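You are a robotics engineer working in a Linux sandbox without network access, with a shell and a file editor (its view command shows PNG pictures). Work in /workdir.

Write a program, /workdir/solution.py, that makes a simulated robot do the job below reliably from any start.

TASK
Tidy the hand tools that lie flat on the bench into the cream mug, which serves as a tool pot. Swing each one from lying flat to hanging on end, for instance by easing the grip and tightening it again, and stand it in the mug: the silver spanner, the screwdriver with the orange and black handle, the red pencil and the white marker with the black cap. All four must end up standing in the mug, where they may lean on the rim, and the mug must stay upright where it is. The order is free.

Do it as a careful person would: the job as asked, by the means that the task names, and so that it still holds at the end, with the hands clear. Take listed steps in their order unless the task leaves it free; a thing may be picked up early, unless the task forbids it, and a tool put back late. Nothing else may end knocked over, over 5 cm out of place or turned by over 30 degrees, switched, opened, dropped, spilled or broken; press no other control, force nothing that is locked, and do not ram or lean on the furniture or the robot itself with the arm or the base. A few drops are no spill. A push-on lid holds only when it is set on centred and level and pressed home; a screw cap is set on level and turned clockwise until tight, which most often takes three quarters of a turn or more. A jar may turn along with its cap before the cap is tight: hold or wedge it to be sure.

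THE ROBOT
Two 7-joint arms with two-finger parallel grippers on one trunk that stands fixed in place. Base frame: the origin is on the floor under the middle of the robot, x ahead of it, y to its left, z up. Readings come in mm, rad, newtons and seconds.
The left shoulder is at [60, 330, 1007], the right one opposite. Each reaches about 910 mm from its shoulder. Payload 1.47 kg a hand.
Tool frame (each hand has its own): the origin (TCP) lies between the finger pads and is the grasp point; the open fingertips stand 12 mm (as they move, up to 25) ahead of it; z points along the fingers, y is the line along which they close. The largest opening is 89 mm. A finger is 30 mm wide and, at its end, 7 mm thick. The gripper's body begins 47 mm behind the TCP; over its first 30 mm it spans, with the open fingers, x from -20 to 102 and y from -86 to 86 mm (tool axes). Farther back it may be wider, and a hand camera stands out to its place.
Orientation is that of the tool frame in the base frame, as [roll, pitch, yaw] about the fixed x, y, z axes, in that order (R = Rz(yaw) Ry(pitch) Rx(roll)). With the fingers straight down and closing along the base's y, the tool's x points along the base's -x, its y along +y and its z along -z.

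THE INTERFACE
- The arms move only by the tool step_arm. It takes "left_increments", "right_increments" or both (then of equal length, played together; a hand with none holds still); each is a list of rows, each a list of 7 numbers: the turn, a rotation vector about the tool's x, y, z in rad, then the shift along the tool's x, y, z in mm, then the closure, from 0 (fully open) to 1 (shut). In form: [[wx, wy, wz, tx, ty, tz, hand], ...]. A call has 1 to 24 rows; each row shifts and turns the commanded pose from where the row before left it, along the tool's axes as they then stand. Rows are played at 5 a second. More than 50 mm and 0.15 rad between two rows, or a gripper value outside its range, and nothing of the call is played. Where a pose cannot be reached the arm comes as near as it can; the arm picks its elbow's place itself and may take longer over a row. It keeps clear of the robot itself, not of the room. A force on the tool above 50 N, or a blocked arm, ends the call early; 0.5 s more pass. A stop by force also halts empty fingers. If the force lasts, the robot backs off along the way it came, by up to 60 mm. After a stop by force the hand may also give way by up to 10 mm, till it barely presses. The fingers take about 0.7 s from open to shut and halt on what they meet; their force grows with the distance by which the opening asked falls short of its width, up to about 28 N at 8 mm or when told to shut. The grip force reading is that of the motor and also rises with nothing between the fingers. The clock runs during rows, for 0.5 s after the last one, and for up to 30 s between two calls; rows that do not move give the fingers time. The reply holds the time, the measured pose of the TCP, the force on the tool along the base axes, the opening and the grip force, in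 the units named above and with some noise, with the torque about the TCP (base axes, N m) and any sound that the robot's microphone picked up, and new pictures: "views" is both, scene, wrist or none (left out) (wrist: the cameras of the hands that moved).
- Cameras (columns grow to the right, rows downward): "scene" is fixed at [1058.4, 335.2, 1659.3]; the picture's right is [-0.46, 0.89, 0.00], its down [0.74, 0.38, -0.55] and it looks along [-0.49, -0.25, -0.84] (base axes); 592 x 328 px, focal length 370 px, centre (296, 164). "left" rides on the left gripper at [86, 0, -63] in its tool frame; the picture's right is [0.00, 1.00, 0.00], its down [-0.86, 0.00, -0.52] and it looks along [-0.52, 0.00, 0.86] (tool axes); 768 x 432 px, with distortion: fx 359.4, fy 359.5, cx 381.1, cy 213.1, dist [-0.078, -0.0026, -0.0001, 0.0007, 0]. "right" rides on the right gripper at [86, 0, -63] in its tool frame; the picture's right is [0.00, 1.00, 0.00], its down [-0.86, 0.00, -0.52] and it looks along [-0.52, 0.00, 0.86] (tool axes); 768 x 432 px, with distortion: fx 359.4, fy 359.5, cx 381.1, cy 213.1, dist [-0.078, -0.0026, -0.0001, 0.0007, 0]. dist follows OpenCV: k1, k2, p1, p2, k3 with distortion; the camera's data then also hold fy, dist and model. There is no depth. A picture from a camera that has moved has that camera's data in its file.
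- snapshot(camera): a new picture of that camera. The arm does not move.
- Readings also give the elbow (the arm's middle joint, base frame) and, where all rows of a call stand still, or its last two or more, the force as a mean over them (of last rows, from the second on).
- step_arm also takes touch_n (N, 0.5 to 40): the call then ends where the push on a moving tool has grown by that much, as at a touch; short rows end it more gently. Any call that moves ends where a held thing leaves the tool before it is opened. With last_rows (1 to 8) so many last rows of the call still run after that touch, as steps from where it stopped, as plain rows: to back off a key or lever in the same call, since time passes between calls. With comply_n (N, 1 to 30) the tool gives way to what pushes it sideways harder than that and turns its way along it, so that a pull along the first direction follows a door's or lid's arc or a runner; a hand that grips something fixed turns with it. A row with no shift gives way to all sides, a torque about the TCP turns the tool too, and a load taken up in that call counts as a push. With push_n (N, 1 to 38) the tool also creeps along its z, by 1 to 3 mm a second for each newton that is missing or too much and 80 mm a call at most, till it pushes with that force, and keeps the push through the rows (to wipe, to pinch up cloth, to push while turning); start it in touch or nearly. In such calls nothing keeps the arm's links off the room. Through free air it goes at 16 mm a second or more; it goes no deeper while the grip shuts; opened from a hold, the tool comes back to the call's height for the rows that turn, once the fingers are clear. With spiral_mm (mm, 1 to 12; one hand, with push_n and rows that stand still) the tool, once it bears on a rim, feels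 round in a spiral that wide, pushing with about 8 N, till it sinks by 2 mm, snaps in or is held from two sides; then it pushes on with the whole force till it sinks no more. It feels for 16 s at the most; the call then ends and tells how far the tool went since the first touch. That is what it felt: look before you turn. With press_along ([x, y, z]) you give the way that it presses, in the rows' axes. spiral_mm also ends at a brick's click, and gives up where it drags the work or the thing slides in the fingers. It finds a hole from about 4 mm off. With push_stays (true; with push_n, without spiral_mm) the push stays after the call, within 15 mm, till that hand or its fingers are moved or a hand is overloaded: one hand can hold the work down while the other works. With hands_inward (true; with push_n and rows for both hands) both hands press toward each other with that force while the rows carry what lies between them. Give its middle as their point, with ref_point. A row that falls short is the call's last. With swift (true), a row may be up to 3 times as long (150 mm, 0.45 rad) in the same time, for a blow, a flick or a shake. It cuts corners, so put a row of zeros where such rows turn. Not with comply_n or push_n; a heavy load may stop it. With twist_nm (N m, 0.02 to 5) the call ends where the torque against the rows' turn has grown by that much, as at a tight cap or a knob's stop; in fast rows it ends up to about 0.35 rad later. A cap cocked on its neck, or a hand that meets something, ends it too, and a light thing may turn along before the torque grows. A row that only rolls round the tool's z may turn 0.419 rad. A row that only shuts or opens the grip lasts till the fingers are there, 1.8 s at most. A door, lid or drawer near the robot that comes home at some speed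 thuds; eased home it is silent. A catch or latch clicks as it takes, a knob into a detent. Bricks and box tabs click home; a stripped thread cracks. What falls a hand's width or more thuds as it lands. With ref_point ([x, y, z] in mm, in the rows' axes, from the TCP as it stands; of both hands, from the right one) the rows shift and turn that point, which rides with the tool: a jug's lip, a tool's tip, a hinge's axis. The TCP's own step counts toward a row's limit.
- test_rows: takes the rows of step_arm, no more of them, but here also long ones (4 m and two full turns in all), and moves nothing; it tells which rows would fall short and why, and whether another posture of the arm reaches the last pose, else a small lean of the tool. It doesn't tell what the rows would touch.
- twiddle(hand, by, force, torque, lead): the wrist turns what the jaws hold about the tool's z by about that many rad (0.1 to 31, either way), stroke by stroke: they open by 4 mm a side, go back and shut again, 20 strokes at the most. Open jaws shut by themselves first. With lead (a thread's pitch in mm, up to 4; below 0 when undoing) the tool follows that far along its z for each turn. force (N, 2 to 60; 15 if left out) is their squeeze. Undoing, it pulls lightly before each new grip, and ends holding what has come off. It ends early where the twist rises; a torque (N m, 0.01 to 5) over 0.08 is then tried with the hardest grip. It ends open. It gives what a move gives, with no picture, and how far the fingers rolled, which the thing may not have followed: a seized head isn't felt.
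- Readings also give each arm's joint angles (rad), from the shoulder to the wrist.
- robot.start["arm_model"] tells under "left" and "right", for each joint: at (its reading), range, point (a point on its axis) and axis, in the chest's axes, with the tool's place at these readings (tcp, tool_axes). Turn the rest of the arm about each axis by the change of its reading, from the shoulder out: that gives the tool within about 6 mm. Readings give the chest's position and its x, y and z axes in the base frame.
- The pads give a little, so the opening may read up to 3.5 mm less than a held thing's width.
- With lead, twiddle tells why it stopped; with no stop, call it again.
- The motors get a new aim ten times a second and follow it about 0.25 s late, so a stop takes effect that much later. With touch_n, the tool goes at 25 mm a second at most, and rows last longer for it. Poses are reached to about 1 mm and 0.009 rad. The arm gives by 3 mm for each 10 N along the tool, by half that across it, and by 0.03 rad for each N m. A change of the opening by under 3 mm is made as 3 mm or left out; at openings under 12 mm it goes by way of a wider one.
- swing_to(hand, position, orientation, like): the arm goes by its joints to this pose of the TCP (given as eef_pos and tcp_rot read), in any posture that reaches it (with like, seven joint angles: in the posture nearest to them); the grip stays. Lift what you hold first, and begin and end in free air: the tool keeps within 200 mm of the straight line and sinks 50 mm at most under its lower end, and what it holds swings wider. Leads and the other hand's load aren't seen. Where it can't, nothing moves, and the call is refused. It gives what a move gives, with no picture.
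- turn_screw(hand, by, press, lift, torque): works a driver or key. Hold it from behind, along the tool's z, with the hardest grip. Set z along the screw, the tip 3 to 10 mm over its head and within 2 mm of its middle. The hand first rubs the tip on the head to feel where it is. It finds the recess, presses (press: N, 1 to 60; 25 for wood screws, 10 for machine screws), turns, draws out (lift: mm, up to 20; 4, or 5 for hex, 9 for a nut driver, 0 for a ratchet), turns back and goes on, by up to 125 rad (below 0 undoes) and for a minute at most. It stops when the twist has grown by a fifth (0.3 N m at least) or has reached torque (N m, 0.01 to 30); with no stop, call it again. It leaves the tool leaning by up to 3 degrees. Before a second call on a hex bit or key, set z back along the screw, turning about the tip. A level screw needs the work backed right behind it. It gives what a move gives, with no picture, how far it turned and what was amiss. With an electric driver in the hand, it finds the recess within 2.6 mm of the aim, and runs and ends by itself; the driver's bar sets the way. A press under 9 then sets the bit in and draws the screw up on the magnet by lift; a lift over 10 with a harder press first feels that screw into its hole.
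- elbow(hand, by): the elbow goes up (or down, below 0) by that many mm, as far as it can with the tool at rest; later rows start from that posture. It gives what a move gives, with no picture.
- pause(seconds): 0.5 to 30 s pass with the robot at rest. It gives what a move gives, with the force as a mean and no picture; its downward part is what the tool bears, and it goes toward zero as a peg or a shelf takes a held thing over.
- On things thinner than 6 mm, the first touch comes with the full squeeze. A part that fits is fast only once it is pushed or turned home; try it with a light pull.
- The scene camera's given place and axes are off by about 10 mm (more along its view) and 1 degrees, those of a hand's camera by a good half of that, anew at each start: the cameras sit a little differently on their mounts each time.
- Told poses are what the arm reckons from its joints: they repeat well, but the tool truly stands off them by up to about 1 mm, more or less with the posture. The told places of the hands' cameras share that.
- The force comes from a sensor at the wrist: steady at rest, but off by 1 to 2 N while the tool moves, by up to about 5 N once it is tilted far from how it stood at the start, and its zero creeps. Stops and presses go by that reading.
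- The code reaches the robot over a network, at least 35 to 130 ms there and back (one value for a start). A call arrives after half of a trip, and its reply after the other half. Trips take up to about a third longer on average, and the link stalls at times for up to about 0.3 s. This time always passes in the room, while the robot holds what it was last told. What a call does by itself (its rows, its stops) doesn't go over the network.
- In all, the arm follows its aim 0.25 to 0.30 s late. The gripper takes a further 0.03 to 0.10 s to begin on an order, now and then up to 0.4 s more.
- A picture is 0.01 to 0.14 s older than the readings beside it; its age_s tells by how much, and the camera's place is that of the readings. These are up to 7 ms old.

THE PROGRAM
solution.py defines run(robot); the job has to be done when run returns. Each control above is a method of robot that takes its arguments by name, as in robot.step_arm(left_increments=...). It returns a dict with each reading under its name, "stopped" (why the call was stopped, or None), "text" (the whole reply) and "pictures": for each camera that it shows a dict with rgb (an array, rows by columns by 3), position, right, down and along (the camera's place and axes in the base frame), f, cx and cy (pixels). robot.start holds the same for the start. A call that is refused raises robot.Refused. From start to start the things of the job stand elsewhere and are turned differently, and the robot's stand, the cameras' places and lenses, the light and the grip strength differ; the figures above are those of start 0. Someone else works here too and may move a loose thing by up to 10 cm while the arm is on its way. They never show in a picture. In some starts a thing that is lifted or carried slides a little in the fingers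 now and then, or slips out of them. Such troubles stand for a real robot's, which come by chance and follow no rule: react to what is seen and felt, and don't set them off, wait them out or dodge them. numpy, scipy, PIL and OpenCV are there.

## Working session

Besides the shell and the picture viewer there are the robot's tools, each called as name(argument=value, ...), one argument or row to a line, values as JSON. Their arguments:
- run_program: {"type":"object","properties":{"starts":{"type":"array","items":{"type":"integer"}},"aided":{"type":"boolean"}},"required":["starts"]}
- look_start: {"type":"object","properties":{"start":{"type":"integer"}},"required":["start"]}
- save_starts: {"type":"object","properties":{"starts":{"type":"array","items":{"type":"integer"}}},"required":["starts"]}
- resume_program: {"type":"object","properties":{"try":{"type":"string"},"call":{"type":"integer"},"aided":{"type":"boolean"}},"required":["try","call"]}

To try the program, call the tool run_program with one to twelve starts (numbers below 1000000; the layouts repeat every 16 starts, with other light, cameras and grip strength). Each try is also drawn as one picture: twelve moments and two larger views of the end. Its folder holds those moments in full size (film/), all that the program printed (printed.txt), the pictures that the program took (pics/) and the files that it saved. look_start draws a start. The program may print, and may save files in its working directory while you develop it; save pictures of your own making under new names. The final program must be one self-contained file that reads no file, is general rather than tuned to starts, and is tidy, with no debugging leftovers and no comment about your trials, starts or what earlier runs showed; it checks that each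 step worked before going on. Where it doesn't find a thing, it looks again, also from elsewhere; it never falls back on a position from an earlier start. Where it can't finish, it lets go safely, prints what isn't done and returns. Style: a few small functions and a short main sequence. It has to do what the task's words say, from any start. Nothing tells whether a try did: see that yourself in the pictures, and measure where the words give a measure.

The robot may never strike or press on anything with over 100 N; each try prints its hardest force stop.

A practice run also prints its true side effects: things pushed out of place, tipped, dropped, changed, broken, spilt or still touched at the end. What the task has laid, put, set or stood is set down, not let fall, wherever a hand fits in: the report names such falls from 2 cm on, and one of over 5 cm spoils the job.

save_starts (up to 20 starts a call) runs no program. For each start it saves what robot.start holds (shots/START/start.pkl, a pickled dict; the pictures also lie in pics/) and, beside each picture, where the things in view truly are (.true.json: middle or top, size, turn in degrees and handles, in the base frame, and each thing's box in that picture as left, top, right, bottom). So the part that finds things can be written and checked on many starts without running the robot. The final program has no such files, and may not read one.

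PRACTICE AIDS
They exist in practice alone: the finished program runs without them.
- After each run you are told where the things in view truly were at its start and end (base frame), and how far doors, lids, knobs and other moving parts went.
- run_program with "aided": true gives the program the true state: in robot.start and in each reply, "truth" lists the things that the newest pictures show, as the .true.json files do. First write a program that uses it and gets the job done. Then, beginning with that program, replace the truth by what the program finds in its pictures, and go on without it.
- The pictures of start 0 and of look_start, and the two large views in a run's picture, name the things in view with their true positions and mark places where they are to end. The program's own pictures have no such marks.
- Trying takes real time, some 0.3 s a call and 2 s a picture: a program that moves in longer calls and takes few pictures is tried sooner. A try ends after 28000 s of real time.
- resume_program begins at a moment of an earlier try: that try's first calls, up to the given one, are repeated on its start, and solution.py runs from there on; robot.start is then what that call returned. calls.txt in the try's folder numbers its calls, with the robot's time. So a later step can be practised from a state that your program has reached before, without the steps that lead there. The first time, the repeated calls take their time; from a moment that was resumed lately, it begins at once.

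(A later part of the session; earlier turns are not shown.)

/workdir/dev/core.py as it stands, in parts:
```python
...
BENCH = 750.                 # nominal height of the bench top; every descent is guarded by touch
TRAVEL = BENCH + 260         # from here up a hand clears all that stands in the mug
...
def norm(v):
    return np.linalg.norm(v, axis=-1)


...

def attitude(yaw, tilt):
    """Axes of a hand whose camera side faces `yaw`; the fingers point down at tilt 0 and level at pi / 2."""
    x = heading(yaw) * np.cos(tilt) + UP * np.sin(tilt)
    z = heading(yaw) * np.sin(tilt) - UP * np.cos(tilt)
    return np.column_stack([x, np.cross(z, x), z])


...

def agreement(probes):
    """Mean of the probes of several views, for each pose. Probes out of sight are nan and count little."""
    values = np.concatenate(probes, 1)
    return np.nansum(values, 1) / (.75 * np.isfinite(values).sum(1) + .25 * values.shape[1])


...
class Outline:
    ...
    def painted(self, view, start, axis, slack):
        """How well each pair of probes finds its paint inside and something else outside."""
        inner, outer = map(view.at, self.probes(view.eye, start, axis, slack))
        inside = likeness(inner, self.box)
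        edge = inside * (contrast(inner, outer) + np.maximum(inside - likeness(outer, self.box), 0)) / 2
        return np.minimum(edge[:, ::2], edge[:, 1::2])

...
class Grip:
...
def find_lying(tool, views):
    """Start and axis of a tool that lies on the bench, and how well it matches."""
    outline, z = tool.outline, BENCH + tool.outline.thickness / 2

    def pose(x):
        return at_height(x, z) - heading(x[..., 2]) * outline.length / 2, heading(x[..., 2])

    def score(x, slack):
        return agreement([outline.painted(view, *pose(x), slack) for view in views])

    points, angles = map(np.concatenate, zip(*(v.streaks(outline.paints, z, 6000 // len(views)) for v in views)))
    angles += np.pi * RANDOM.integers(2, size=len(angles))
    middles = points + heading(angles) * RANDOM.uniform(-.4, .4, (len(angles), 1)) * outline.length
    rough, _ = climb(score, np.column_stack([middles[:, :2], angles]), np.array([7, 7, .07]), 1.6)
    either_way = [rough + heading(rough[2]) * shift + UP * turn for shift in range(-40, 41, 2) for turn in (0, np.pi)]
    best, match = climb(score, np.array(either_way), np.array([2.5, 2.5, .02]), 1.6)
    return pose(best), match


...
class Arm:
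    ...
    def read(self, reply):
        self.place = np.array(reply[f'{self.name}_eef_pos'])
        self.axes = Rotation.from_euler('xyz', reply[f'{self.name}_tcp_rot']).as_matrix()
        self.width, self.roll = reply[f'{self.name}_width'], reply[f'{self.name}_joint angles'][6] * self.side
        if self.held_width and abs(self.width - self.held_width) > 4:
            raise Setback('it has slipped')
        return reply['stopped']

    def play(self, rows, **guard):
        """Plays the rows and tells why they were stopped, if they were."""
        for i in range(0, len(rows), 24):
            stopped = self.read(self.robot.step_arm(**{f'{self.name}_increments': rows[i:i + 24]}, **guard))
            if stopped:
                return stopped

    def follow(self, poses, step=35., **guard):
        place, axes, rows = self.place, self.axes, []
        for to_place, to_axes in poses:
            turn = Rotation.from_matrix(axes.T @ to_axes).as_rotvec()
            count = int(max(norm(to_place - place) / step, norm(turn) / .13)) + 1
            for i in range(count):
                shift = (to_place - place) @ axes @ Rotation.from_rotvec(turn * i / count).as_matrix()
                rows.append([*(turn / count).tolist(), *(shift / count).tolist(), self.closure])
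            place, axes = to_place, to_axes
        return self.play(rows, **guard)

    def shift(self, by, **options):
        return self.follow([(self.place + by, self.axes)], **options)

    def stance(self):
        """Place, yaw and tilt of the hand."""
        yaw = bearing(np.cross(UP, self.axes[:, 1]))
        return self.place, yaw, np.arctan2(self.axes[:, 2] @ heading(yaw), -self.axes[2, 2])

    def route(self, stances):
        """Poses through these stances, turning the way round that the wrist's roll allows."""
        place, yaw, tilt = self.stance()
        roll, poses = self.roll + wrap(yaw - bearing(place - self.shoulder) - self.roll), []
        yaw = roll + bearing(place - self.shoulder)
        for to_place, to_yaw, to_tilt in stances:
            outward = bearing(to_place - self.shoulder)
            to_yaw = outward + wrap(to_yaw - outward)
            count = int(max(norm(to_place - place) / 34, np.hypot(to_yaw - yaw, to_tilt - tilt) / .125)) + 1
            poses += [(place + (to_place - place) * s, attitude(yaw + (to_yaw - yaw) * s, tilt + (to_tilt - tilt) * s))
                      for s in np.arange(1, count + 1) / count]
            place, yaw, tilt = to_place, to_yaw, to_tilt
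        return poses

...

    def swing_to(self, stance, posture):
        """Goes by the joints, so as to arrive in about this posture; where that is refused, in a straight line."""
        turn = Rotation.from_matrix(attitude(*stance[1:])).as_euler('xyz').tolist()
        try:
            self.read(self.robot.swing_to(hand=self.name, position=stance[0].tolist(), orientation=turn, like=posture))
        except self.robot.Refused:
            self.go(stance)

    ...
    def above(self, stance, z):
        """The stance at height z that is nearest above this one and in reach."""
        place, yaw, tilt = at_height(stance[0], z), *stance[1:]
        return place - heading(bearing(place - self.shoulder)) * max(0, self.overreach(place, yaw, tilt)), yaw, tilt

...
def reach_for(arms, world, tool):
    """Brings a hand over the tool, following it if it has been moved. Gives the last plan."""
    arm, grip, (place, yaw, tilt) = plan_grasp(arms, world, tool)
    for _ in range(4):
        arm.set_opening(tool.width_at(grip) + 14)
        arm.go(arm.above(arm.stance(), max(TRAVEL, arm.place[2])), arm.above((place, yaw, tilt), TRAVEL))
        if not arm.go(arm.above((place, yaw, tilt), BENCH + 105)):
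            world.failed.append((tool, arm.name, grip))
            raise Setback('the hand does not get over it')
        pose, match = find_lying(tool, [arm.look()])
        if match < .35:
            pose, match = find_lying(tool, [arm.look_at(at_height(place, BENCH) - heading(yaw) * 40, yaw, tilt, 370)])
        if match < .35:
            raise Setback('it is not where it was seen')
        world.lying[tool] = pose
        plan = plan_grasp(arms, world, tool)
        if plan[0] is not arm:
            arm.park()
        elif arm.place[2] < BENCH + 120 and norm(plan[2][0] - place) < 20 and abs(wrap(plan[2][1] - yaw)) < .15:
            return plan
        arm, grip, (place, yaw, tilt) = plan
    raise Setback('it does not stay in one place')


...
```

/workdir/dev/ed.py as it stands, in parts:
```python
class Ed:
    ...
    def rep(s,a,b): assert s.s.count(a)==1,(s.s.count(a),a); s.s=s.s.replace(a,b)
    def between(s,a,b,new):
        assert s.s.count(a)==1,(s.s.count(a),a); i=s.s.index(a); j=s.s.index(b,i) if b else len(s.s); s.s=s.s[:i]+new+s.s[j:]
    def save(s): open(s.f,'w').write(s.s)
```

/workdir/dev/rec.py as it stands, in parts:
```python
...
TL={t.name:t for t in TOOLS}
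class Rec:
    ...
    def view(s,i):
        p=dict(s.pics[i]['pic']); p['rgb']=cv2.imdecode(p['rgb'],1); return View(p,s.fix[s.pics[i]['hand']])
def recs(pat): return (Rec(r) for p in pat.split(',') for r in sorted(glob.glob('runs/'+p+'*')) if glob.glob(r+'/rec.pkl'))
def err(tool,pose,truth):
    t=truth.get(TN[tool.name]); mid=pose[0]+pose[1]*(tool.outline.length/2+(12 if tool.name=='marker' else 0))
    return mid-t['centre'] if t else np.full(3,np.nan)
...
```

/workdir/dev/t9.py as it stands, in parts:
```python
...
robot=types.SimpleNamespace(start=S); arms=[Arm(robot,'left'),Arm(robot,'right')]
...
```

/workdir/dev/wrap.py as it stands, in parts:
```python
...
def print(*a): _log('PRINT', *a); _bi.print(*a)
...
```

```bash
cd /workdir; awk '$1>=56 && $1<=160' runs/012_start23/log.txt | cut -c1-200
```

```text
 57  114.7       step_ r [ 673 -136 1054] w 88.3 q [-0.1  0.3  0.3  1.6  0.5  1.  -1.2] elb 1269 F [-0.  0.  0.]  
 59  117.0       swing r [ 400 -330 1100] w 88.3 q [-0.1 -0.9 -0.   2.5  0.2  1.  -0.4] elb 1238 F [0. 0. 0.]  
 60  117.8       step_ r [ 400 -330 1100] w 88.3 q [-0.1 -0.9 -0.   2.5  0.2  1.  -0.4] elb 1238 F [0. 0. 0.]  
 60  117.8 find_mug [12, 13, 14] 0.61 [693.6 -88.5 750. ] err [ 0.6 -0.3] (0.5s)
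 60  117.8 find_handle 11 true 14.0 (0.0s)
 60  117.8 find_standing marker [12, 13, 14] 0.41 mid [704. -85. 812.] ax [-15.  -9. -98.] err [-5.5 -6.  -0.6] (0.4s)
 60  117.8 plan_grasp right (129, False, -0.2, False) [ 606.1 -251.4  775. ] yaw 81 (0.1s)
 61  120.0       step_ r [ 400 -330 1100] w 19.9 q [-0.1 -0.9 -0.   2.5  0.2  1.  -0.4] elb 1238 F [ 0.  0. -0.]  
 62  123.1       step_ r [ 606 -251 1010] w 19.9 q [ 0.2  0.3 -0.   1.5 -0.2  1.4 -1.2] elb 1269 F [-0. -0.  0.]  
 63  124.7       step_ r [ 606 -251  855] w 19.9 q [ 0.2  0.4 -0.   1.8 -0.2  1.  -1.1] elb 1249 F [0. 0. 0.]  
 64  124.7 find_lying screwdriver [15] 0.72 mid [ 624. -219.  766.] ax [16. 99.  0.] err [-0.6 -3.   0.5] (0.3s)
 64  124.7 plan_grasp right (102.75, True, 0, True) [ 624.4 -219.   775. ] yaw -98 (0.1s)
 65  126.1       step_ r [ 606 -251  855] w 37.9 q [ 0.2  0.4 -0.   1.8 -0.2  1.  -1.1] elb 1250 F [-0.  0. -0.]  
 66  131.7       step_ r [ 619 -227 1010] w 37.9 q [ 0.4  0.3 -0.2  1.5  0.1  1.4  1. ] elb 1265 F [0. 0. 0.]  
 67  133.7       step_ r [ 625 -218 1011] w 37.9 q [ 0.5  0.4 -0.3  1.5  0.1  1.3  1.8] elb 1263 F [-0.  0. -0.]  
 68  135.6       step_ r [ 625 -219  854] w 37.9 q [ 0.5  0.5 -0.4  1.7  0.2  0.9  1.8] elb 1241 F [0. 0. 0.]  
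 69  135.6 find_lying screwdriver [16] 0.58 mid [ 623. -219.  766.] ax [15. 99.  0.] err [-1.8 -3.3  0.5] (0.3s)
 69  135.6 plan_grasp right (102.75, True, 0, True) [ 623.2 -219.3  775. ] yaw -98 (0.1s)
 70  137.0       step_ r [ 623 -219  820] w 37.9 q [ 0.5  0.5 -0.3  1.8  0.2  0.9  1.8] elb 1233 F [0. 0. 0.]  
 71  139.2       step_ r [ 623 -219  785] w 37.9 q [ 0.5  0.6 -0.3  1.8  0.3  0.8  1.8] elb 1220 F [0. 0. 0.]  
 72  141.6       step_ r [ 624 -219  773] w 37.9 q [ 0.5  0.6 -0.3  1.8  0.3  0.8  1.8] elb 1215 F [-0. -0.  1.] STOP stopped in row 9 (right hand): the force on the tool changed 
 73  142.7       step_ r [ 623 -219  774] w 27.1 q [ 0.5  0.6 -0.3  1.8  0.3  0.8  1.8] elb 1215 F [-1.  0.  2.]  
 73  142.7 plan_carry [array([ 623., -219.,  820.]), array([ 623., -219.,  820.]), array([ 664., -408.,  820.]), array([ 664., -408.,  820.]), array([ 664., -408.,  820.])] (0.3s)
 74  148.4       step_ r [ 664 -409  819] w 27.1 q [-0.1  0.6 -0.   1.6  0.   0.9 -0.2] elb 1214 F [ 0.  0. -1.]  
 75  151.7       step_ r [ 664 -409  820] w 27.1 q [-0.3  0.6  0.3  1.6 -0.2  0.9 -1.6] elb 1211 F [-0.  0. -1.]  
 76  152.5       step_ r [ 664 -409  820] w 27.1 q [-0.3  0.6  0.3  1.6 -0.2  0.9 -1.6] elb 1211 F [-0.  0. -1.]  
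 77  153.3       step_ r [ 663 -409  819] w 27.1 q [-0.3  0.6  0.3  1.6 -0.2  0.9 -1.6] elb 1213 F [ 0.  0. -1.]  
 78  154.1       step_ r [ 664 -408  820] w 27.1 q [-0.3  0.6  0.3  1.6 -0.2  0.9 -1.6] elb 1209 F [-0. -0. -1.]  
 79  157.4       step_ r [ 663 -409  774] w 27.1 q [-0.3  0.7  0.2  1.6 -0.2  0.8 -1.6] elb 1194 F [-3.  0.  5.]  
 80  159.0       step_ r [ 663 -409  774] w 55.2 q [-0.3  0.7  0.2  1.6 -0.2  0.8 -1.6] elb 1194 F [-0.  0. -0.]  
 80  159.0 PRINT screwdriver: it is first moved to where the hand has room
 81  162.5       step_ r [ 664 -408 1066] w 55.2 q [-0.3  0.5  0.3  1.  -0.1  1.6 -1.6] elb 1232 F [-0.  0. -0.]  
 82  165.8       swing r [ 400 -330 1100] w 55.2 q [-0.1 -0.9 -0.   2.5  0.2  1.  -0.4] elb 1238 F [ 0. -0. -0.]  
 83  167.0       step_ r [ 400 -330 1100] w 88.8 q [-0.1 -0.9 -0.   2.5  0.2  1.  -0.4] elb 1238 F [ 0.  0. -0.]  
 84  167.8       swing l [ 400  330 1100] w 88.8 q [-0.1 -0.9 -0.   2.5  0.2  1.  -0.4] elb 1238 F [-0.  1.  1.]  
 85  168.7       step_ l [ 400  330 1100] w 88.8 q [-0.1 -0.9 -0.   2.5  0.2  1.  -0.4] elb 1238 F [-0.  0.  1.]  
 86  172.2       step_ l [ 626  295 1022] w 88.8 q [-0.4  0.4  0.7  1.5 -0.5  1.4  1.8] elb 1264 F [0. 0. 1.]  
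 88  175.3       step_ l [ 550  261 1061] w 88.8 q [-0.2 -0.4  0.3  2.5  0.   0.4  0.1] elb 1295 F [0. 1. 0.]  
 90  178.4       step_ l [ 553  299 1007] w 88.8 q [ 0.3  0.  -0.5  2.   0.6  1.2 -1.8] elb 1298 F [-1.  0.  1.]  
 92  181.0       step_ l [ 589  178 1009] w 88.8 q [ 0.4  0.  -0.2  2.   0.   0.8 -0.1] elb 1300 F [-0.  0.  1.]  
 94  182.3       step_ l [ 573  183 1070] w 88.8 q [ 0.4 -0.1 -0.2  2.   0.   0.9 -0.1] elb 1303 F [0. 0. 1.]  
 95  184.2       swing l [ 399  330 1100] w 88.8 q [-0.1 -0.9 -0.   2.5  0.2  1.  -0.4] elb 1238 F [-0.  0.  1.]  
 96  185.0       step_ l [ 400  330 1100] w 88.8 q [-0.1 -0.9 -0.   2.5  0.2  1.  -0.4] elb 1239 F [-0.  0.  1.]  
 96  185.0 find_lying screwdriver [17, 18, 19, 20] 0.16 mid [896. 678. 766.] ax [ -2. 100.   0.] err [ 231.1 1089.5    0.5] (3.2s)
 97  189.9       step_ r [ 626 -195 1023] w 88.8 q [-0.2  0.5  0.8  1.3 -0.6  1.5  2. ] elb 1245 F [ 0.  0. -0.]  
 99  193.0       step_ r [ 549 -161 1062] w 88.8 q [-0.3 -0.3  0.6  2.3 -0.1  0.4  0.5] elb 1297 F [-0.  0.  0.]  
101  196.1       step_ r [ 554 -200 1007] w 88.8 q [ 0.3  0.  -0.2  2.   0.6  1.1 -1.6] elb 1299 F [ 0.  0. -0.]  
103  198.6       step_ r [ 588  -76 1010] w 88.8 q [ 0.5  0.1 -0.   1.9 -0.   0.8  0.1] elb 1292 F [ 0.  0. -0.]  
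105  199.9       step_ r [ 572  -82 1070] w 88.8 q [ 0.5  0.   0.   1.8 -0.1  0.9  0.1] elb 1297 F [ 0.  0. -0.]  
106  201.8       swing r [ 400 -330 1100] w 88.8 q [-0.1 -0.9 -0.   2.5  0.2  1.  -0.4] elb 1236 F [-0.  0.  0.]  
107  202.6       step_ r [ 400 -330 1100] w 88.8 q [-0.1 -0.9 -0.   2.5  0.2  1.  -0.4] elb 1237 F [0. 0. 0.]  
107  202.6 find_lying screwdriver [21, 22, 23, 24] 0.30 mid [ 663. -406.  766.] ax [  -0. -100.    0.] err [-1.6  5.   0.5] (1.4s)
107  202.6 plan_grasp right (129, False, -0.2, False) [ 663.3 -434.2  775. ] yaw -90 (0.1s)
108  205.5       step_ r [ 400 -330 1100] w 20.4 q [-0.1 -0.9 -0.   2.5  0.2  1.  -0.4] elb 1237 F [0. 0. 0.]  
109  209.7       step_ r [ 663 -434 1010] w 20.4 q [-0.4  0.6  0.2  1.2  0.1  1.5  1.4] elb 1229 F [0. 0. 0.]  
110  211.5       step_ r [ 664 -434  855] w 20.4 q [-0.4  0.6  0.2  1.5  0.1  1.1  1.3] elb 1213 F [-0.  0. -0.]  
111  211.5 find_lying screwdriver [25] 0.66 mid [ 664. -408.  766.] ax [   0. -100.    0.] err [-1.3  3.3  0.5] (0.7s)
111  211.5 plan_grasp right (129, False, -0.2, False) [ 663.7 -435.9  775. ] yaw -89 (0.1s)
112  212.9       step_ r [ 664 -436  820] w 20.4 q [-0.4  0.7  0.2  1.5  0.1  1.   1.3] elb 1201 F [-0.  0.  0.]  
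113  215.0       step_ r [ 664 -436  786] w 20.4 q [-0.4  0.7  0.2  1.5  0.1  0.9  1.3] elb 1190 F [-0.  0. -0.]  
114  217.1       step_ r [ 664 -436  777] w 20.4 q [-0.4  0.8  0.2  1.5  0.1  0.9  1.3] elb 1185 F [-0.  0.  1.] STOP stopped in row 8 (right hand): the force on the tool changed 
115  218.1       step_ r [ 664 -436  776] w 6.0 q [-0.4  0.8  0.2  1.5  0.1  0.9  1.3] elb 1186 F [-0.  0.  0.]  
115  218.1 plan_carry [array([ 664., -436.,  820.]), array([ 664., -436.,  820.]), array([ 664., -382.,  820.]), array([ 664., -382.,  820.]), array([ 664., -382.,  820.])] (0.7s)
116  220.5       step_ r [ 664 -382  820] w 0.0 q [-0.3  0.7  0.2  1.5  0.   1.   1.2] elb 1201 F [-0.  0. -0.] STOP stopped in row 8 (right hand): the held thing left the tool; 
117  221.3       step_ r [ 664 -382  820] w 0.0 q [-0.3  0.7  0.2  1.5  0.   1.   1.2] elb 1200 F [ 0.  0. -0.]  
118  222.4       step_ r [ 664 -436  819] w 0.0 q [-0.4  0.7  0.2  1.5  0.1  1.   1.3] elb 1201 F [ 0.  0. -0.]  
119  223.2       step_ r [ 664 -437  821] w 0.0 q [-0.4  0.7  0.2  1.5  0.1  1.   1.3] elb 1201 F [-0.  0.  0.]  
120  224.0       step_ r [ 663 -436  820] w 0.0 q [-0.4  0.7  0.2  1.5  0.1  1.   1.3] elb 1202 F [ 0.  0. -0.]  
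121  225.1       step_ r [ 664 -382  820] w 0.0 q [-0.3  0.6  0.2  1.6  0.1  1.   1.4] elb 1209 F [-0.  0.  0.]  
122  230.5       step_ r [ 664 -382  820] w 0.0 q [-0.4  0.7  0.6  1.5 -0.6  1.1 -1. ] elb 1193 F [ 0.  0. -0.]  
123  231.5       step_ r [ 665 -382  820] w 0.0 q [-0.5  0.7  0.6  1.6 -0.7  1.1 -1.2] elb 1199 F [ 0.  0. -0.]  
124  232.3       step_ r [ 664 -382  820] w 0.0 q [-0.5  0.7  0.6  1.6 -0.7  1.  -1.2] elb 1201 F [-0.  0. -0.]  
125  233.6       step_ r [ 664 -382  820] w 55.2 q [-0.5  0.7  0.6  1.6 -0.7  1.  -1.2] elb 1202 F [ 0.  0. -0.]  
125  233.6 PRINT screwdriver: it has slipped
126  235.9       step_ r [ 664 -371 1070] w 55.2 q [-0.4  0.6  0.7  1.1 -0.5  1.6 -1.4] elb 1230 F [-0.  0. -0.]  
127  238.4       swing r [ 400 -330 1100] w 55.2 q [-0.1 -0.9 -0.   2.5  0.2  1.  -0.4] elb 1237 F [0. 0. 0.]  
128  239.6       step_ r [ 400 -330 1100] w 88.8 q [-0.1 -0.9 -0.   2.5  0.2  1.  -0.4] elb 1237 F [ 0.  0. -0.]  
129  240.4       swing l [ 400  330 1100] w 88.8 q [-0.1 -0.9 -0.   2.5  0.2  1.  -0.4] elb 1239 F [0. 1. 1.]  
130  241.3       step_ l [ 400  330 1100] w 88.8 q [-0.1 -0.9 -0.   2.5  0.2  1.  -0.4] elb 1239 F [0. 0. 1.]  
131  244.7       step_ l [ 627  297 1023] w 88.8 q [-0.4  0.4  0.7  1.5 -0.5  1.4  1.8] elb 1264 F [0. 0. 1.]  
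133  247.8       step_ l [ 548  260 1061] w 88.8 q [-0.2 -0.4  0.3  2.5  0.   0.4  0.1] elb 1296 F [0. 1. 1.]  
135  250.9       step_ l [ 553  299 1006] w 88.8 q [ 0.3  0.  -0.5  2.   0.6  1.2 -1.8] elb 1298 F [-1.  1.  1.]  
137  253.5       step_ l [ 588  176 1010] w 88.8 q [ 0.4  0.  -0.2  2.   0.   0.8 -0.1] elb 1300 F [-0.  1.  1.]  
139  254.8       step_ l [ 572  183 1069] w 88.8 q [ 0.4 -0.1 -0.2  2.   0.   0.9 -0.1] elb 1302 F [-0.  1.  1.]  
140  256.5       swing l [ 400  331 1100] w 88.8 q [-0.1 -0.9 -0.   2.5  0.2  1.  -0.4] elb 1238 F [-0.  1.  1.]  
141  257.3       step_ l [ 400  330 1100] w 88.8 q [-0.1 -0.9 -0.   2.5  0.2  1.  -0.4] elb 1238 F [0. 0. 1.]  
141  257.3 find_lying screwdriver [26, 27, 28, 29] 0.17 mid [823. 750. 766.] ax [   0. -100.    0.] err [ 166.1 1135.7    0.5] (1.4s)
142  263.0       step_ r [ 626 -197 1023] w 88.8 q [-0.2  0.5  0.8  1.3 -0.6  1.5  2. ] elb 1244 F [ 0.  0. -0.]  
144  266.9       step_ r [ 550 -159 1061] w 88.8 q [-0.3 -0.3  0.6  2.3 -0.1  0.4  0.5] elb 1297 F [ 0.  0. -0.]  
146  270.0       step_ r [ 553 -200 1006] w 88.8 q [ 0.3  0.  -0.2  2.   0.6  1.1 -1.6] elb 1299 F [ 0.  0. -0.]  
148  272.5       step_ r [ 590  -77 1011] w 88.8 q [ 0.5  0.1 -0.   1.9 -0.1  0.8  0.1] elb 1291 F [0. 0. 0.]  
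150  273.9       step_ r [ 572  -83 1070] w 88.8 q [ 0.5  0.  -0.   1.8 -0.   0.9  0.1] elb 1298 F [-0.  0. -0.]  
151  275.8       swing r [ 400 -330 1100] w 88.8 q [-0.1 -0.9 -0.   2.5  0.2  1.  -0.4] elb 1237 F [0. 0. 0.]  
152  276.7       step_ r [ 400 -330 1100] w 88.8 q [-0.1 -0.9 -0.   2.5  0.2  1.  -0.4] elb 1237 F [0. 0. 0.]  
152  276.7 find_lying screwdriver [30, 31, 32, 33] 0.38 mid [ 655. -380.  766.] ax [   5. -100.    0.] err [-1.6  6.   0.5] (1.5s)
152  276.7 plan_grasp right (129, False, -0.2, False) [ 657.  -408.1  775. ] yaw -86 (0.1s)
153  279.6       step_ r [ 400 -330 1100] w 19.7 q [-0.1 -0.9 -0.   2.5  0.2  1.  -0.4] elb 1237 F [0. 0. 0.]  
154  283.8       step_ r [ 656 -408 1009] w 19.7 q [-0.4  0.5  0.2  1.3  0.1  1.4  1.3] elb 1238 F [-0.  0.  0.]  
155  285.4       step_ r [ 656 -408  856] w 19.7 q [-0.4  0.6  0.2  1.5  0.1  1.1  1.3] elb 1219 F [0. 0. 0.]  
156  285.4 find_lying screwdriver [34] 0.72 mid [ 655. -384.  766.] ax [   5. -100.    0.] err [-1.9  2.2  0.5] (0.3s)
156  285.4 plan_grasp right (129, False, -0.2, False) [ 656.4 -411.9  775. ] yaw -87 (0.1s)
157  286.9       step_ r [ 657 -412  820] w 19.7 q [-0.4  0.7  0.2  1.6  0.1  1.   1.3] elb 1208 F [ 0.  0. -0.]  
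158  288.9       step_ r [ 657 -413  786] w 19.7 q [-0.4  0.7  0.2  1.6  0.1  0.9  1.3] elb 1197 F [ 0.  0. -0.]  
159  291.0       step_ r [ 656 -412  776] w 19.7 q [-0.4  0.7  0.2  1.6  0.1  0.9  1.3] elb 1192 F [0. 1. 0.] STOP stopped in row 8 (right hand): the force on the tool changed 
160  292.0       step_ r [ 656 -412  776] w 6.0 q [-0.4  0.7  0.2  1.6  0.1  0.9  1.3] elb 1192 F [-0.  0.  0.]  
160  292.0 plan_carry [array([ 656., -412.,  820.]), array([ 656., -412.,  820.]), array([ 664., -382.,  820.]), array([ 664., -382.,  820.]), array([ 664., -382.,  820.])] (0.3s)
```

```bash
cd /workdir; cat dev/rec.py; cat dev/pics.py; python3 dev/pics.py 012_start16:15,16,17
```

```text
import sys; sys.path.insert(0,'dev')
from core import *
import pickle, glob, time
np.set_printoptions(suppress=True,linewidth=220,precision=1)
TN = {'spanner': 'spanner', 'pencil': 'pencil', 'screwdriver': 'cross screwdriver', 'marker': 'whiteboard marker'}
TL={t.name:t for t in TOOLS}
class Rec:
    def __init__(s,run):
        d=pickle.load(open(run+'/rec.pkl','rb')); s.pics,s.calls=d['pics'],d['calls']; s.name=run.split('/')[-1]
        s.fix={s.pics[c['ids'][0]]['hand']:c['fix'] for c in s.calls if c['kind']=='fix'}
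    def view(s,i):
        p=dict(s.pics[i]['pic']); p['rgb']=cv2.imdecode(p['rgb'],1); return View(p,s.fix[s.pics[i]['hand']])
def recs(pat): return (Rec(r) for p in pat.split(',') for r in sorted(glob.glob('runs/'+p+'*')) if glob.glob(r+'/rec.pkl'))
def err(tool,pose,truth):
    t=truth.get(TN[tool.name]); mid=pose[0]+pose[1]*(tool.outline.length/2+(12 if tool.name=='marker' else 0))
    return mid-t['centre'] if t else np.full(3,np.nan)
def line(im,v,tool,pose,col=(255,0,0)):
    for p in v.project(tool.balls(*pose)[::2,:3]): cv2.circle(im,(int(p[0]),int(p[1])),1,col,-1)
def crop(im,v,P,w=240,h=300,dy=0):
    u,r=v.project(P).astype(int); u=np.clip(u-w//2,0,768-w); r=np.clip(r-h//2+dy,0,432-h); return im[r:r+h,u:u+w].copy()
def sheet(ims,cols):
    while len(ims)%cols: ims.append(ims[0]*0)
    cv2.imwrite('tmp/a.png',np.vstack([np.hstack(ims[i:i+cols]) for i in range(0,len(ims),cols)]))
def label(im,t): cv2.putText(im,t,(2,12),0,.42,(255,255,255),1,cv2.LINE_AA); return im
if __name__=='__main__':
    kind,pat=sys.argv[1:3]; tools=sys.argv[3].split(',') if len(sys.argv)>3 else list(TN); ims=[]
    for R in recs(pat):
        for c in R.calls:
            if c['kind']==kind and c['tool'] in tools:
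                for i in (c['ids'][1:] if kind=='held' else c['ids']):
                    v=R.view(i); im=v.picture['rgb'][...,::-1].copy(); pose=c['r'][0]; line(im,v,TL[c['tool']],pose)
                    ims.append(label(crop(im,v,pose[0]+pose[1]*90),'%s #%d %s %.2f'%(R.name[4:],i,c['tool'][:3],c['r'][1])))
    sheet(ims,9 if kind=='standing' else 8)
from rec import *
ims=[]
for a in sys.argv[1:]:
    run,ids=a.split(':'); R=Rec('runs/'+run)
    for i in ids.split(','): ims.append(label(R.view(int(i)).picture['rgb'][...,::-1].copy(),'%s #%s'%(run,i)))
sheet(ims,2 if len(ims)<5 else 3)
```

View /workdir/tmp/a.png

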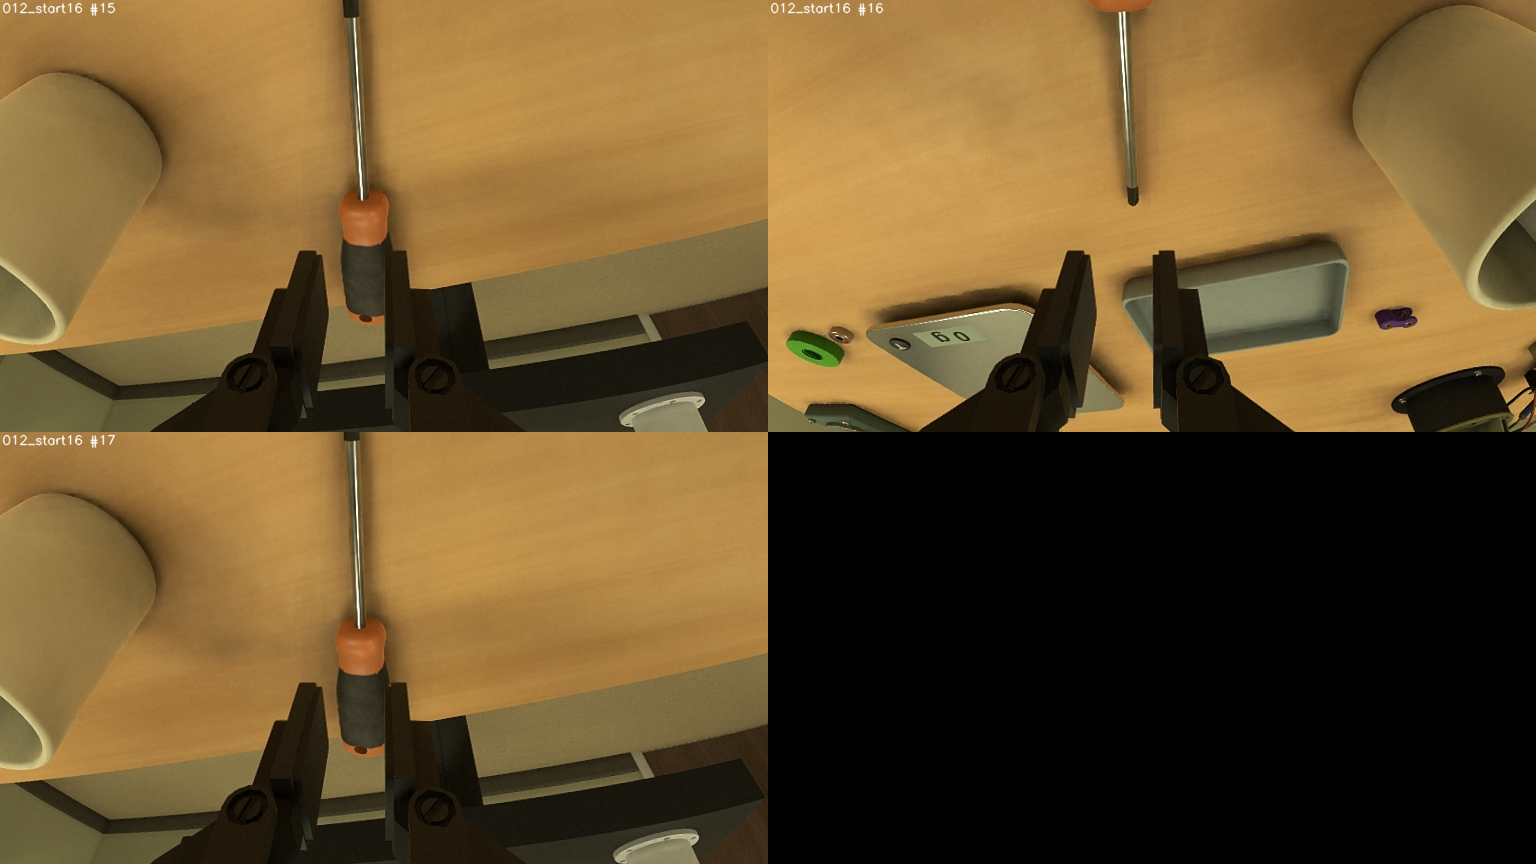

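```bash
cd /workdir; cp dev/core.py dev/core_v3.py; cat dev/ed.py; cat > dev/t10.py <<'E'
import sys
from rec import *
import core
pat=sys.argv[1]; single=len(sys.argv)<3 or sys.argv[2]=='1'
rows=[]
for R in recs(pat):
    for c in R.calls:
        if c['kind']=='lying' and (len(c['ids'])==1)==single:
            tool=TL[c['tool']]; vs=[R.view(i) for i in c['ids']]
            pose,m=find_lying(tool,vs); e=norm(err(tool,pose,c['truth'])[:2]); e0=norm(err(tool,c['r'][0],c['truth'])[:2])
            rows.append((tool.name,e,m))
            if (e>9 and m>.24) or (e<=9 and m<.4) or (e0>9 and c['r'][1]>.29): print(R.name,c['ids'],tool.name,'new %.0f %.2f old %.0f %.2f'%(e,m,e0,c['r'][1]),flush=True)
for t in TL:
    g=np.array([r[2] for r in rows if r[0]==t and r[1]<=9]); b=np.array([r[2] for r in rows if r[0]==t and r[1]>9])
    print(t,len(g),np.percentile(g,[0,10,50]).round(2).tolist(),'bad',len(b),np.sort(b)[::-1][:6].round(2).tolist())
E
python3 - <<'E'
import sys; sys.path.insert(0,'dev')
from ed import *
e=Ed()
e.rep("for shift in range(-40, 41, 2) for turn in (0, np.pi)]","for shift in range(-120, 121, 2) for turn in (0, np.pi)]")
e.save()
E
cd dev && ln -sfn ../runs runs 2>/dev/null; cd ..; time python3 dev/t10.py 008,009,012
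```

```text
class Ed:
    def __init__(s,f='dev/core.py'): s.f=f; s.s=open(f).read()
    def rep(s,a,b): assert s.s.count(a)==1,(s.s.count(a),a); s.s=s.s.replace(a,b)
    def between(s,a,b,new):
        assert s.s.count(a)==1,(s.s.count(a),a); i=s.s.index(a); j=s.s.index(b,i) if b else len(s.s); s.s=s.s[:i]+new+s.s[j:]
    def save(s): open(s.f,'w').write(s.s)
008_start15 [15] screwdriver new 93 0.60 old 1 0.47
009_start14 [65] spanner new 735 0.30 old 735 0.30
012_start16 [15] screwdriver new 94 0.61 old 94 0.61
marker 30 [0.81, 0.83, 0.87] bad 0 []
screwdriver 50 [0.58, 0.63, 0.7] bad 2 [0.61, 0.6]
pencil 38 [0.63, 0.79, 0.93] bad 0 []
spanner 53 [0.59, 0.62, 0.66] bad 2 [0.3, 0.17]
real	0m55.778s
user	0m55.437s
sys	0m0.688s
```

```bash
cd /workdir; rm -f dev/runs; python3 - <<'E'
import sys; sys.path.insert(0,'dev')
from ed import *
e=Ed()
e.rep('''def agreement(probes):
    """Mean of the probes of several views, for each pose. Probes out of sight are nan and count little."""
    values = np.concatenate(probes, 1)
    return np.nansum(values, 1) / (.75 * np.isfinite(values).sum(1) + .25 * values.shape[1])
''','''def agreement(probes, unseen=.25):
    """Mean of the probes of several views, for each pose. Probes out of sight are nan and weigh `unseen`."""
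    values = np.concatenate(probes, 1)
    return np.nansum(values, 1) / np.where(np.isnan(values), unseen, 1).sum(1)
''')
e.rep("return agreement([outline.painted(view, *pose(x), slack) for view in views])","return agreement([outline.painted(view, *pose(x), slack) for view in views], 1 / len(views))")
e.save()
E
time python3 dev/t10.py 007,008,009,012
```

```text
007_start0 [15] screwdriver new 17 0.63 old 17 0.53
007_start6 [8] marker new 10 0.92 old 10 0.92
009_start14 [65] spanner new 293 0.18 old 735 0.30
012_start16 [15] screwdriver new 2 0.51 old 94 0.61
marker 33 [0.81, 0.83, 0.87] bad 1 [0.92]
screwdriver 57 [0.41, 0.59, 0.67] bad 1 [0.63]
pencil 43 [0.63, 0.77, 0.93] bad 0 []
spanner 58 [0.6, 0.62, 0.66] bad 2 [0.18, 0.13]
real	0m59.165s
user	0m59.207s
sys	0m0.392s
```

```bash
cd /workdir; python3 - <<'E'
import sys; sys.path.insert(0,'dev')
from ed import *
e=Ed()
e.between("    def play(self, rows, **guard):","    def shift(self, by, **options):",'''    def play(self, rows, **guard):
        """Plays the rows and tells why they were stopped, if they were."""
        return self.read(self.robot.step_arm(**{f'{self.name}_increments': np.array(rows).tolist()}, **guard))

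    def is_at(self, place, axes):
        return norm(self.place - place) < 6 and norm(turn_between(self.axes, axes)) < .06

    def follow(self, poses, step=35., **guard):
        """Moves through the poses and tells why it stopped early, if it did."""
        path = [(self.place, self.axes)]
        for to_place, to_axes in poses:
            place, axes = path[-1]
            turn = turn_between(axes, to_axes)
            path += [(place + (to_place - place) * s, axes @ Rotation.from_rotvec(turn * s).as_matrix())
                     for s in fractions(max(norm(to_place - place) / step, norm(turn) / .13))]
        rows = [[*turn_between(axes, to_axes), *(to_place - place) @ axes, self.closure]
                for (place, axes), (to_place, to_axes) in zip(path, path[1:])]
        for i in range(0, len(rows), 24):
            stopped = self.play(rows[i:i + 24], **guard) if self.is_at(*path[i]) else 'it fell short'
            if stopped:
                return stopped

''')
e.between("            count = int(max(norm(to_place - place) / 34, np.hypot","    def swing_to(self, stance, posture):",'''            for s in fractions(max(norm(to_place - place) / 34, np.hypot(to_yaw - yaw, to_tilt - tilt) / .125)):
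                point, *angles = place + (to_place - place) * s, yaw + (to_yaw - yaw) * s, tilt + (to_tilt - tilt) * s
                poses.append((point if s == 1 else self.above((point, *angles), point[2])[0], attitude(*angles)))
            place, yaw, tilt = to_place, to_yaw, to_tilt
        return poses

    def go(self, *stances):
        """Goes through the stances and tells whether it got there."""
        poses = self.route(stances)
        self.follow(poses)
        return self.is_at(*poses[-1])

''')
e.rep('''def attitude(yaw, tilt):''','''def fractions(steps):
    """The ends of even steps from 0 to 1, more than `steps` of them."""
    return np.linspace(0, 1, int(steps) + 2)[1:]


def turn_between(axes, to_axes):
    return Rotation.from_matrix(axes.T @ to_axes).as_rotvec()


def attitude(yaw, tilt):''')
e.rep('''        arm.go(arm.above(arm.stance(), max(TRAVEL, arm.place[2])), arm.above((place, yaw, tilt), TRAVEL))
        if not arm.go(arm.above((place, yaw, tilt), BENCH + 105)):
''','''        if not (arm.go(arm.above(arm.stance(), max(TRAVEL, arm.place[2])), arm.above((place, yaw, tilt), TRAVEL))
                and arm.go(arm.above((place, yaw, tilt), BENCH + 105))):
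''')
e.save()
E
awk 'length>120{print FILENAME": "FNR": "length}' dev/core.py; cat dev/kin.py | head -60; cat dev/t9.py
```

```text
dev/core.py: 186: 121
dev/core.py: 305: 125
dev/core.py: 729: 121
import sys; sys.path.insert(0,'dev')
from core import *
import pickle
np.set_printoptions(suppress=True,linewidth=200,precision=2)
S=pickle.load(open('shots/0/start.pkl','rb'))
class K:
    def __init__(s,h):
        m=S['arm_model'][h]; s.at=np.array(m['at']); s.p=np.array(m['point'])+S['chest position']; s.a=np.array(m['axis']); s.rng=np.array(m['range'])
        s.tcp=np.array(m['tcp'])+S['chest position']; s.R=np.array(m['tool_axes']).T; s.side=1 if h=='left' else -1; s.shoulder=s.p[0]
    def fk(s,q):
        R=np.eye(3); t=np.zeros(3); pts=[]
        for p,a,d in zip(s.p,s.a,q-s.at):
            pts.append(R@p+t); r=Rotation.from_rotvec(a*d).as_matrix(); t=R@(p-r@p)+t; R=R@r
        return R@s.tcp+t,R@s.R,np.array(pts)
    def ik(s,place,axes,like,w=.02):
        def f(q):
            p,R,_=s.fk(q); return np.r_[(p-place)/100,Rotation.from_matrix(R.T@axes).as_rotvec()*3,(q-like)*w]
        q=least_squares(f,np.clip(like,s.rng[:,0]+.01,s.rng[:,1]-.01),bounds=s.rng.T).x
        return q,norm(f(q)[:6]),s.fk(q)[2][3]
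MUGS=[(698,24),(500,36),(700,48),(693,-88),(708,93),(645,181),(647,55),(601,46),(608,137),(657,-38)]
def watchpose(k,mug,off=.25):
    mug=np.array([*mug,BENCH]); other=k.shoulder*[1,-1,1]; tw=bearing(mug-other)+.8*k.side
    target=mug+UP*160-heading(tw)*60; yaw=bearing(mug-k.shoulder)+off*k.side; A=attitude(yaw,1.4)
    return target-A@(SIGHT*320+CAMERA),A
if __name__=='__main__':
    for h in ('left','right'):
        k=K(h); p,R,_=k.fk(np.array(S[h+'_joint angles'])); print(p,S[h+'_eef_pos'])
        print('park',k.ik(at_height(k.shoulder+(340,0,0),1100),attitude(-.3*k.side,.5),np.array([0,-.9,0,2.5,.2,1,-.5])))
        for like in ([.6,-.6,0,2.5,-.9,-.7,1],[.6,-.6,0,2.5,.9,-.7,0],[.6,-.6,0,2.5,-2.2,.7,2.2]):
            print(like)
            for m in MUGS:
                P,A=watchpose(k,m); print('  ',m,P.round(),*k.ik(P,A,np.array(like)))
# carry plans in all layouts
from kin import *
from rec import recs, TN, TL
import types, time
robot=types.SimpleNamespace(start=S); arms=[Arm(robot,'left'),Arm(robot,'right')]
for R in recs('008,007'):
    w=World(); w.mug=[c for c in R.calls if c['kind']=='mug'][0]['r'][0]; w.handle=heading(np.radians(R.calls[0]['truth']['mug']['yaw']))
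    for t in TOOLS: w.lying[t]=max([c for c in R.calls if c['kind']=='lying' and c['tool']==t.name][:2],key=lambda c:c['r'][1])['r'][0]
    out=[]
    for t in TOOLS:
        a,g,(p,y,tl)=plan_grasp(arms,w,t); a.place,a.axes,a.width=p,attitude(y,tl),t.width_at(g); a.roll=wrap(y-bearing(p-a.shoulder)); del w.lying[t]
        t0=time.time(); st=plan_carry(a,w,t,replace(g,depth=25-t.outline.thickness/2))
        out.append('%s%s h%d as%d %s'%(t.name[:3],'*'*g.makeshift,st[0][0][2]-BENCH,abs(st[1][0][1]-st[0][0][1]),(st[-1][0]-w.mug)[:2].round().astype(int)))
    print(R.name.ljust(12),' | '.join(o.ljust(25) for o in out),'%.2fs'%(time.time()-t0))
```

```bash
cd /workdir; python3 - <<'E'
import sys; sys.path.insert(0,'dev')
from rec import *
for R in recs('007,008,009,012'):
    m=np.array([c['truth']['mug']['centre'] for c in R.calls if 'mug' in c['truth']])
    print(R.name,np.ptp(m,axis=0),end='; ')
E
sed -n 183,188p dev/core.py; sed -n 302,307p dev/core.py; sed -n 727,732p dev/core.py
```

```text
007_start0 [0. 0. 0.]; 007_start1 [0. 0. 0.]; 007_start4 [0. 0. 0.]; 007_start6 [1. 1. 0.]; 008_start10 [0. 0. 0.]; 008_start11 [0. 0. 0.]; 008_start12 [0. 0. 0.]; 008_start13 [0. 0. 0.]; 008_start14 [0. 0. 0.]; 008_start15 [0. 0. 0.]; 008_start2 [0. 0. 0.]; 008_start3 [0. 0. 0.]; 008_start5 [0. 0. 0.]; 008_start7 [0. 0. 0.]; 008_start8 [0. 0. 0.]; 008_start9 [0. 0. 0.]; 009_start11 [0. 0. 0.]; 009_start12 [0. 0. 0.]; 009_start14 [0. 0. 0.]; 009_start3 [0. 0. 0.]; 009_start4 [0. 0. 0.]; 009_start7 [0. 0. 0.]; 012_start12 [0. 0. 0.]; 012_start14 [0. 0. 0.]; 012_start16 [0. 0. 0.]; 012_start17 [0. 0. 0.]; 012_start18 [0. 0. 0.]; 012_start19 [0. 0. 0.]; 012_start20 [0. 0. 0.]; 012_start21 [0. 0. 0.]; 012_start22 [0. 0. 0.]; 012_start23 [0. 0. 0.]; 012_start24 [0. 0. 0.]; 012_start3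 [0. 0. 0.];                                   one[v - patch:v + patch + 1, u - patch:u + patch + 1], cv2.TM_CCOEFF_NORMED)
        _, best, _, (i, j) = cv2.minMaxLoc(match)
        if best > .85 and 0 < min(i, j) and max(i, j) < len(match) - 1:
            fine = [(a - c) / (2 * (a - 2 * b + c) - 1e-9) for a, b, c in (match[j, i - 1:i + 2], match[j - 1:j + 2, i])]
            shift = at_height(np.array([i, j]) + fine + patch - reach, 0)
            pairs.append([first.project(grid[v, u]), second.project(grid[v, u] + shift)])
        return self.ends(*grip.pose(place, axes), grip.flipped)

    def makeshift_grips(self):
        return tuple(Grip((.5 + off) * self.outline.length, flipped, pivot, 0., 110 + 50 * abs(pivot) + 200 * off ** 2, True)
                     for off, flipped, pivot in product((0, -.2, .2, -.38, .38), (False, True), (0, -.45, .45)))

        by_rod = np.min([world.room(shifted(rod, feet + step), world.standing) for step in path], 0)
        by_hand = np.min([world.room_by_mug(shifted(hand, feet + step)) for step in path[::2]], 0)
        cost = (np.maximum(0, 6 - wall) ** 2 + .6 * np.maximum(0, 6 - by_rod) ** 2 + .4 * np.maximum(0, 6 - by_hand) ** 2
                + 1.5 * norm(feet[:, :2] - tool.slot) + 15 * abs(swerve)
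                + sum(12 * np.maximum(0, 9 - norm(feet - foot)) for foot in blocked))
        plans.append((cost.min(), feet[cost.argmin()], yaw))
```

```bash
cd /workdir; python3 - <<'E'
import sys; sys.path.insert(0,'dev')
from ed import *
e=Ed()
e.rep('''            fine = [(a - c) / (2 * (a - 2 * b + c) - 1e-9) for a, b, c in (match[j, i - 1:i + 2], match[j - 1:j + 2, i])]
''','''            around = match[j, i - 1:i + 2], match[j - 1:j + 2, i]
            fine = [(a - c) / (2 * (a - 2 * b + c) - 1e-9) for a, b, c in around]
''')
e.rep('''        return tuple(Grip((.5 + off) * self.outline.length, flipped, pivot, 0., 110 + 50 * abs(pivot) + 200 * off ** 2, True)
''','''        return tuple(Grip((.5 + off) * self.outline.length, flipped, pivot,
                          cost=110 + 50 * abs(pivot) + 200 * off ** 2, makeshift=True)
''')
e.rep('''        cost = (np.maximum(0, 6 - wall) ** 2 + .6 * np.maximum(0, 6 - by_rod) ** 2 + .4 * np.maximum(0, 6 - by_hand) ** 2
''','''        cost = ((1, .6, .4) @ np.maximum(0, 6 - np.array([wall, by_rod, by_hand])) ** 2
''')
e.save()
E
awk 'length>120{print FILENAME": "FNR": "length}' dev/core.py; python3 dev/t9.py | head -5; cat dev/core.py dev/wrap.py > solution.py
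```

```text
008_start10  mar h70 as0 [  -9 -309]   | scr h70 as0 [ -39 -295]   | pen h70 as97 [-53 301]    | spa h70 as0 [-26 282]     0.24s
008_start11  mar h70 as0 [  -1 -266]   | scr h70 as0 [ -35 -294]   | pen h140 as0 [-34 261]    | spa h70 as0 [-33 282]     0.10s
008_start12  mar h140 as0 [  -3 -267]  | scr h70 as0 [ -36 -294]   | pen h70 as0 [-37 261]     | spa h70 as0 [-34 282]     0.11s
008_start13  mar h140 as0 [  -8 -308]  | scr h70 as0 [ -39 -295]   | pen h140 as0 [ 12 261]    | spa h70 as0 [-29 282]     0.24s
008_start14  mar h140 as0 [ -42 -267]  | scr h70 as0 [ -36 -294]   | pen h140 as0 [-32 261]    | spa h70 as0 [-31 282]     0.27s
```

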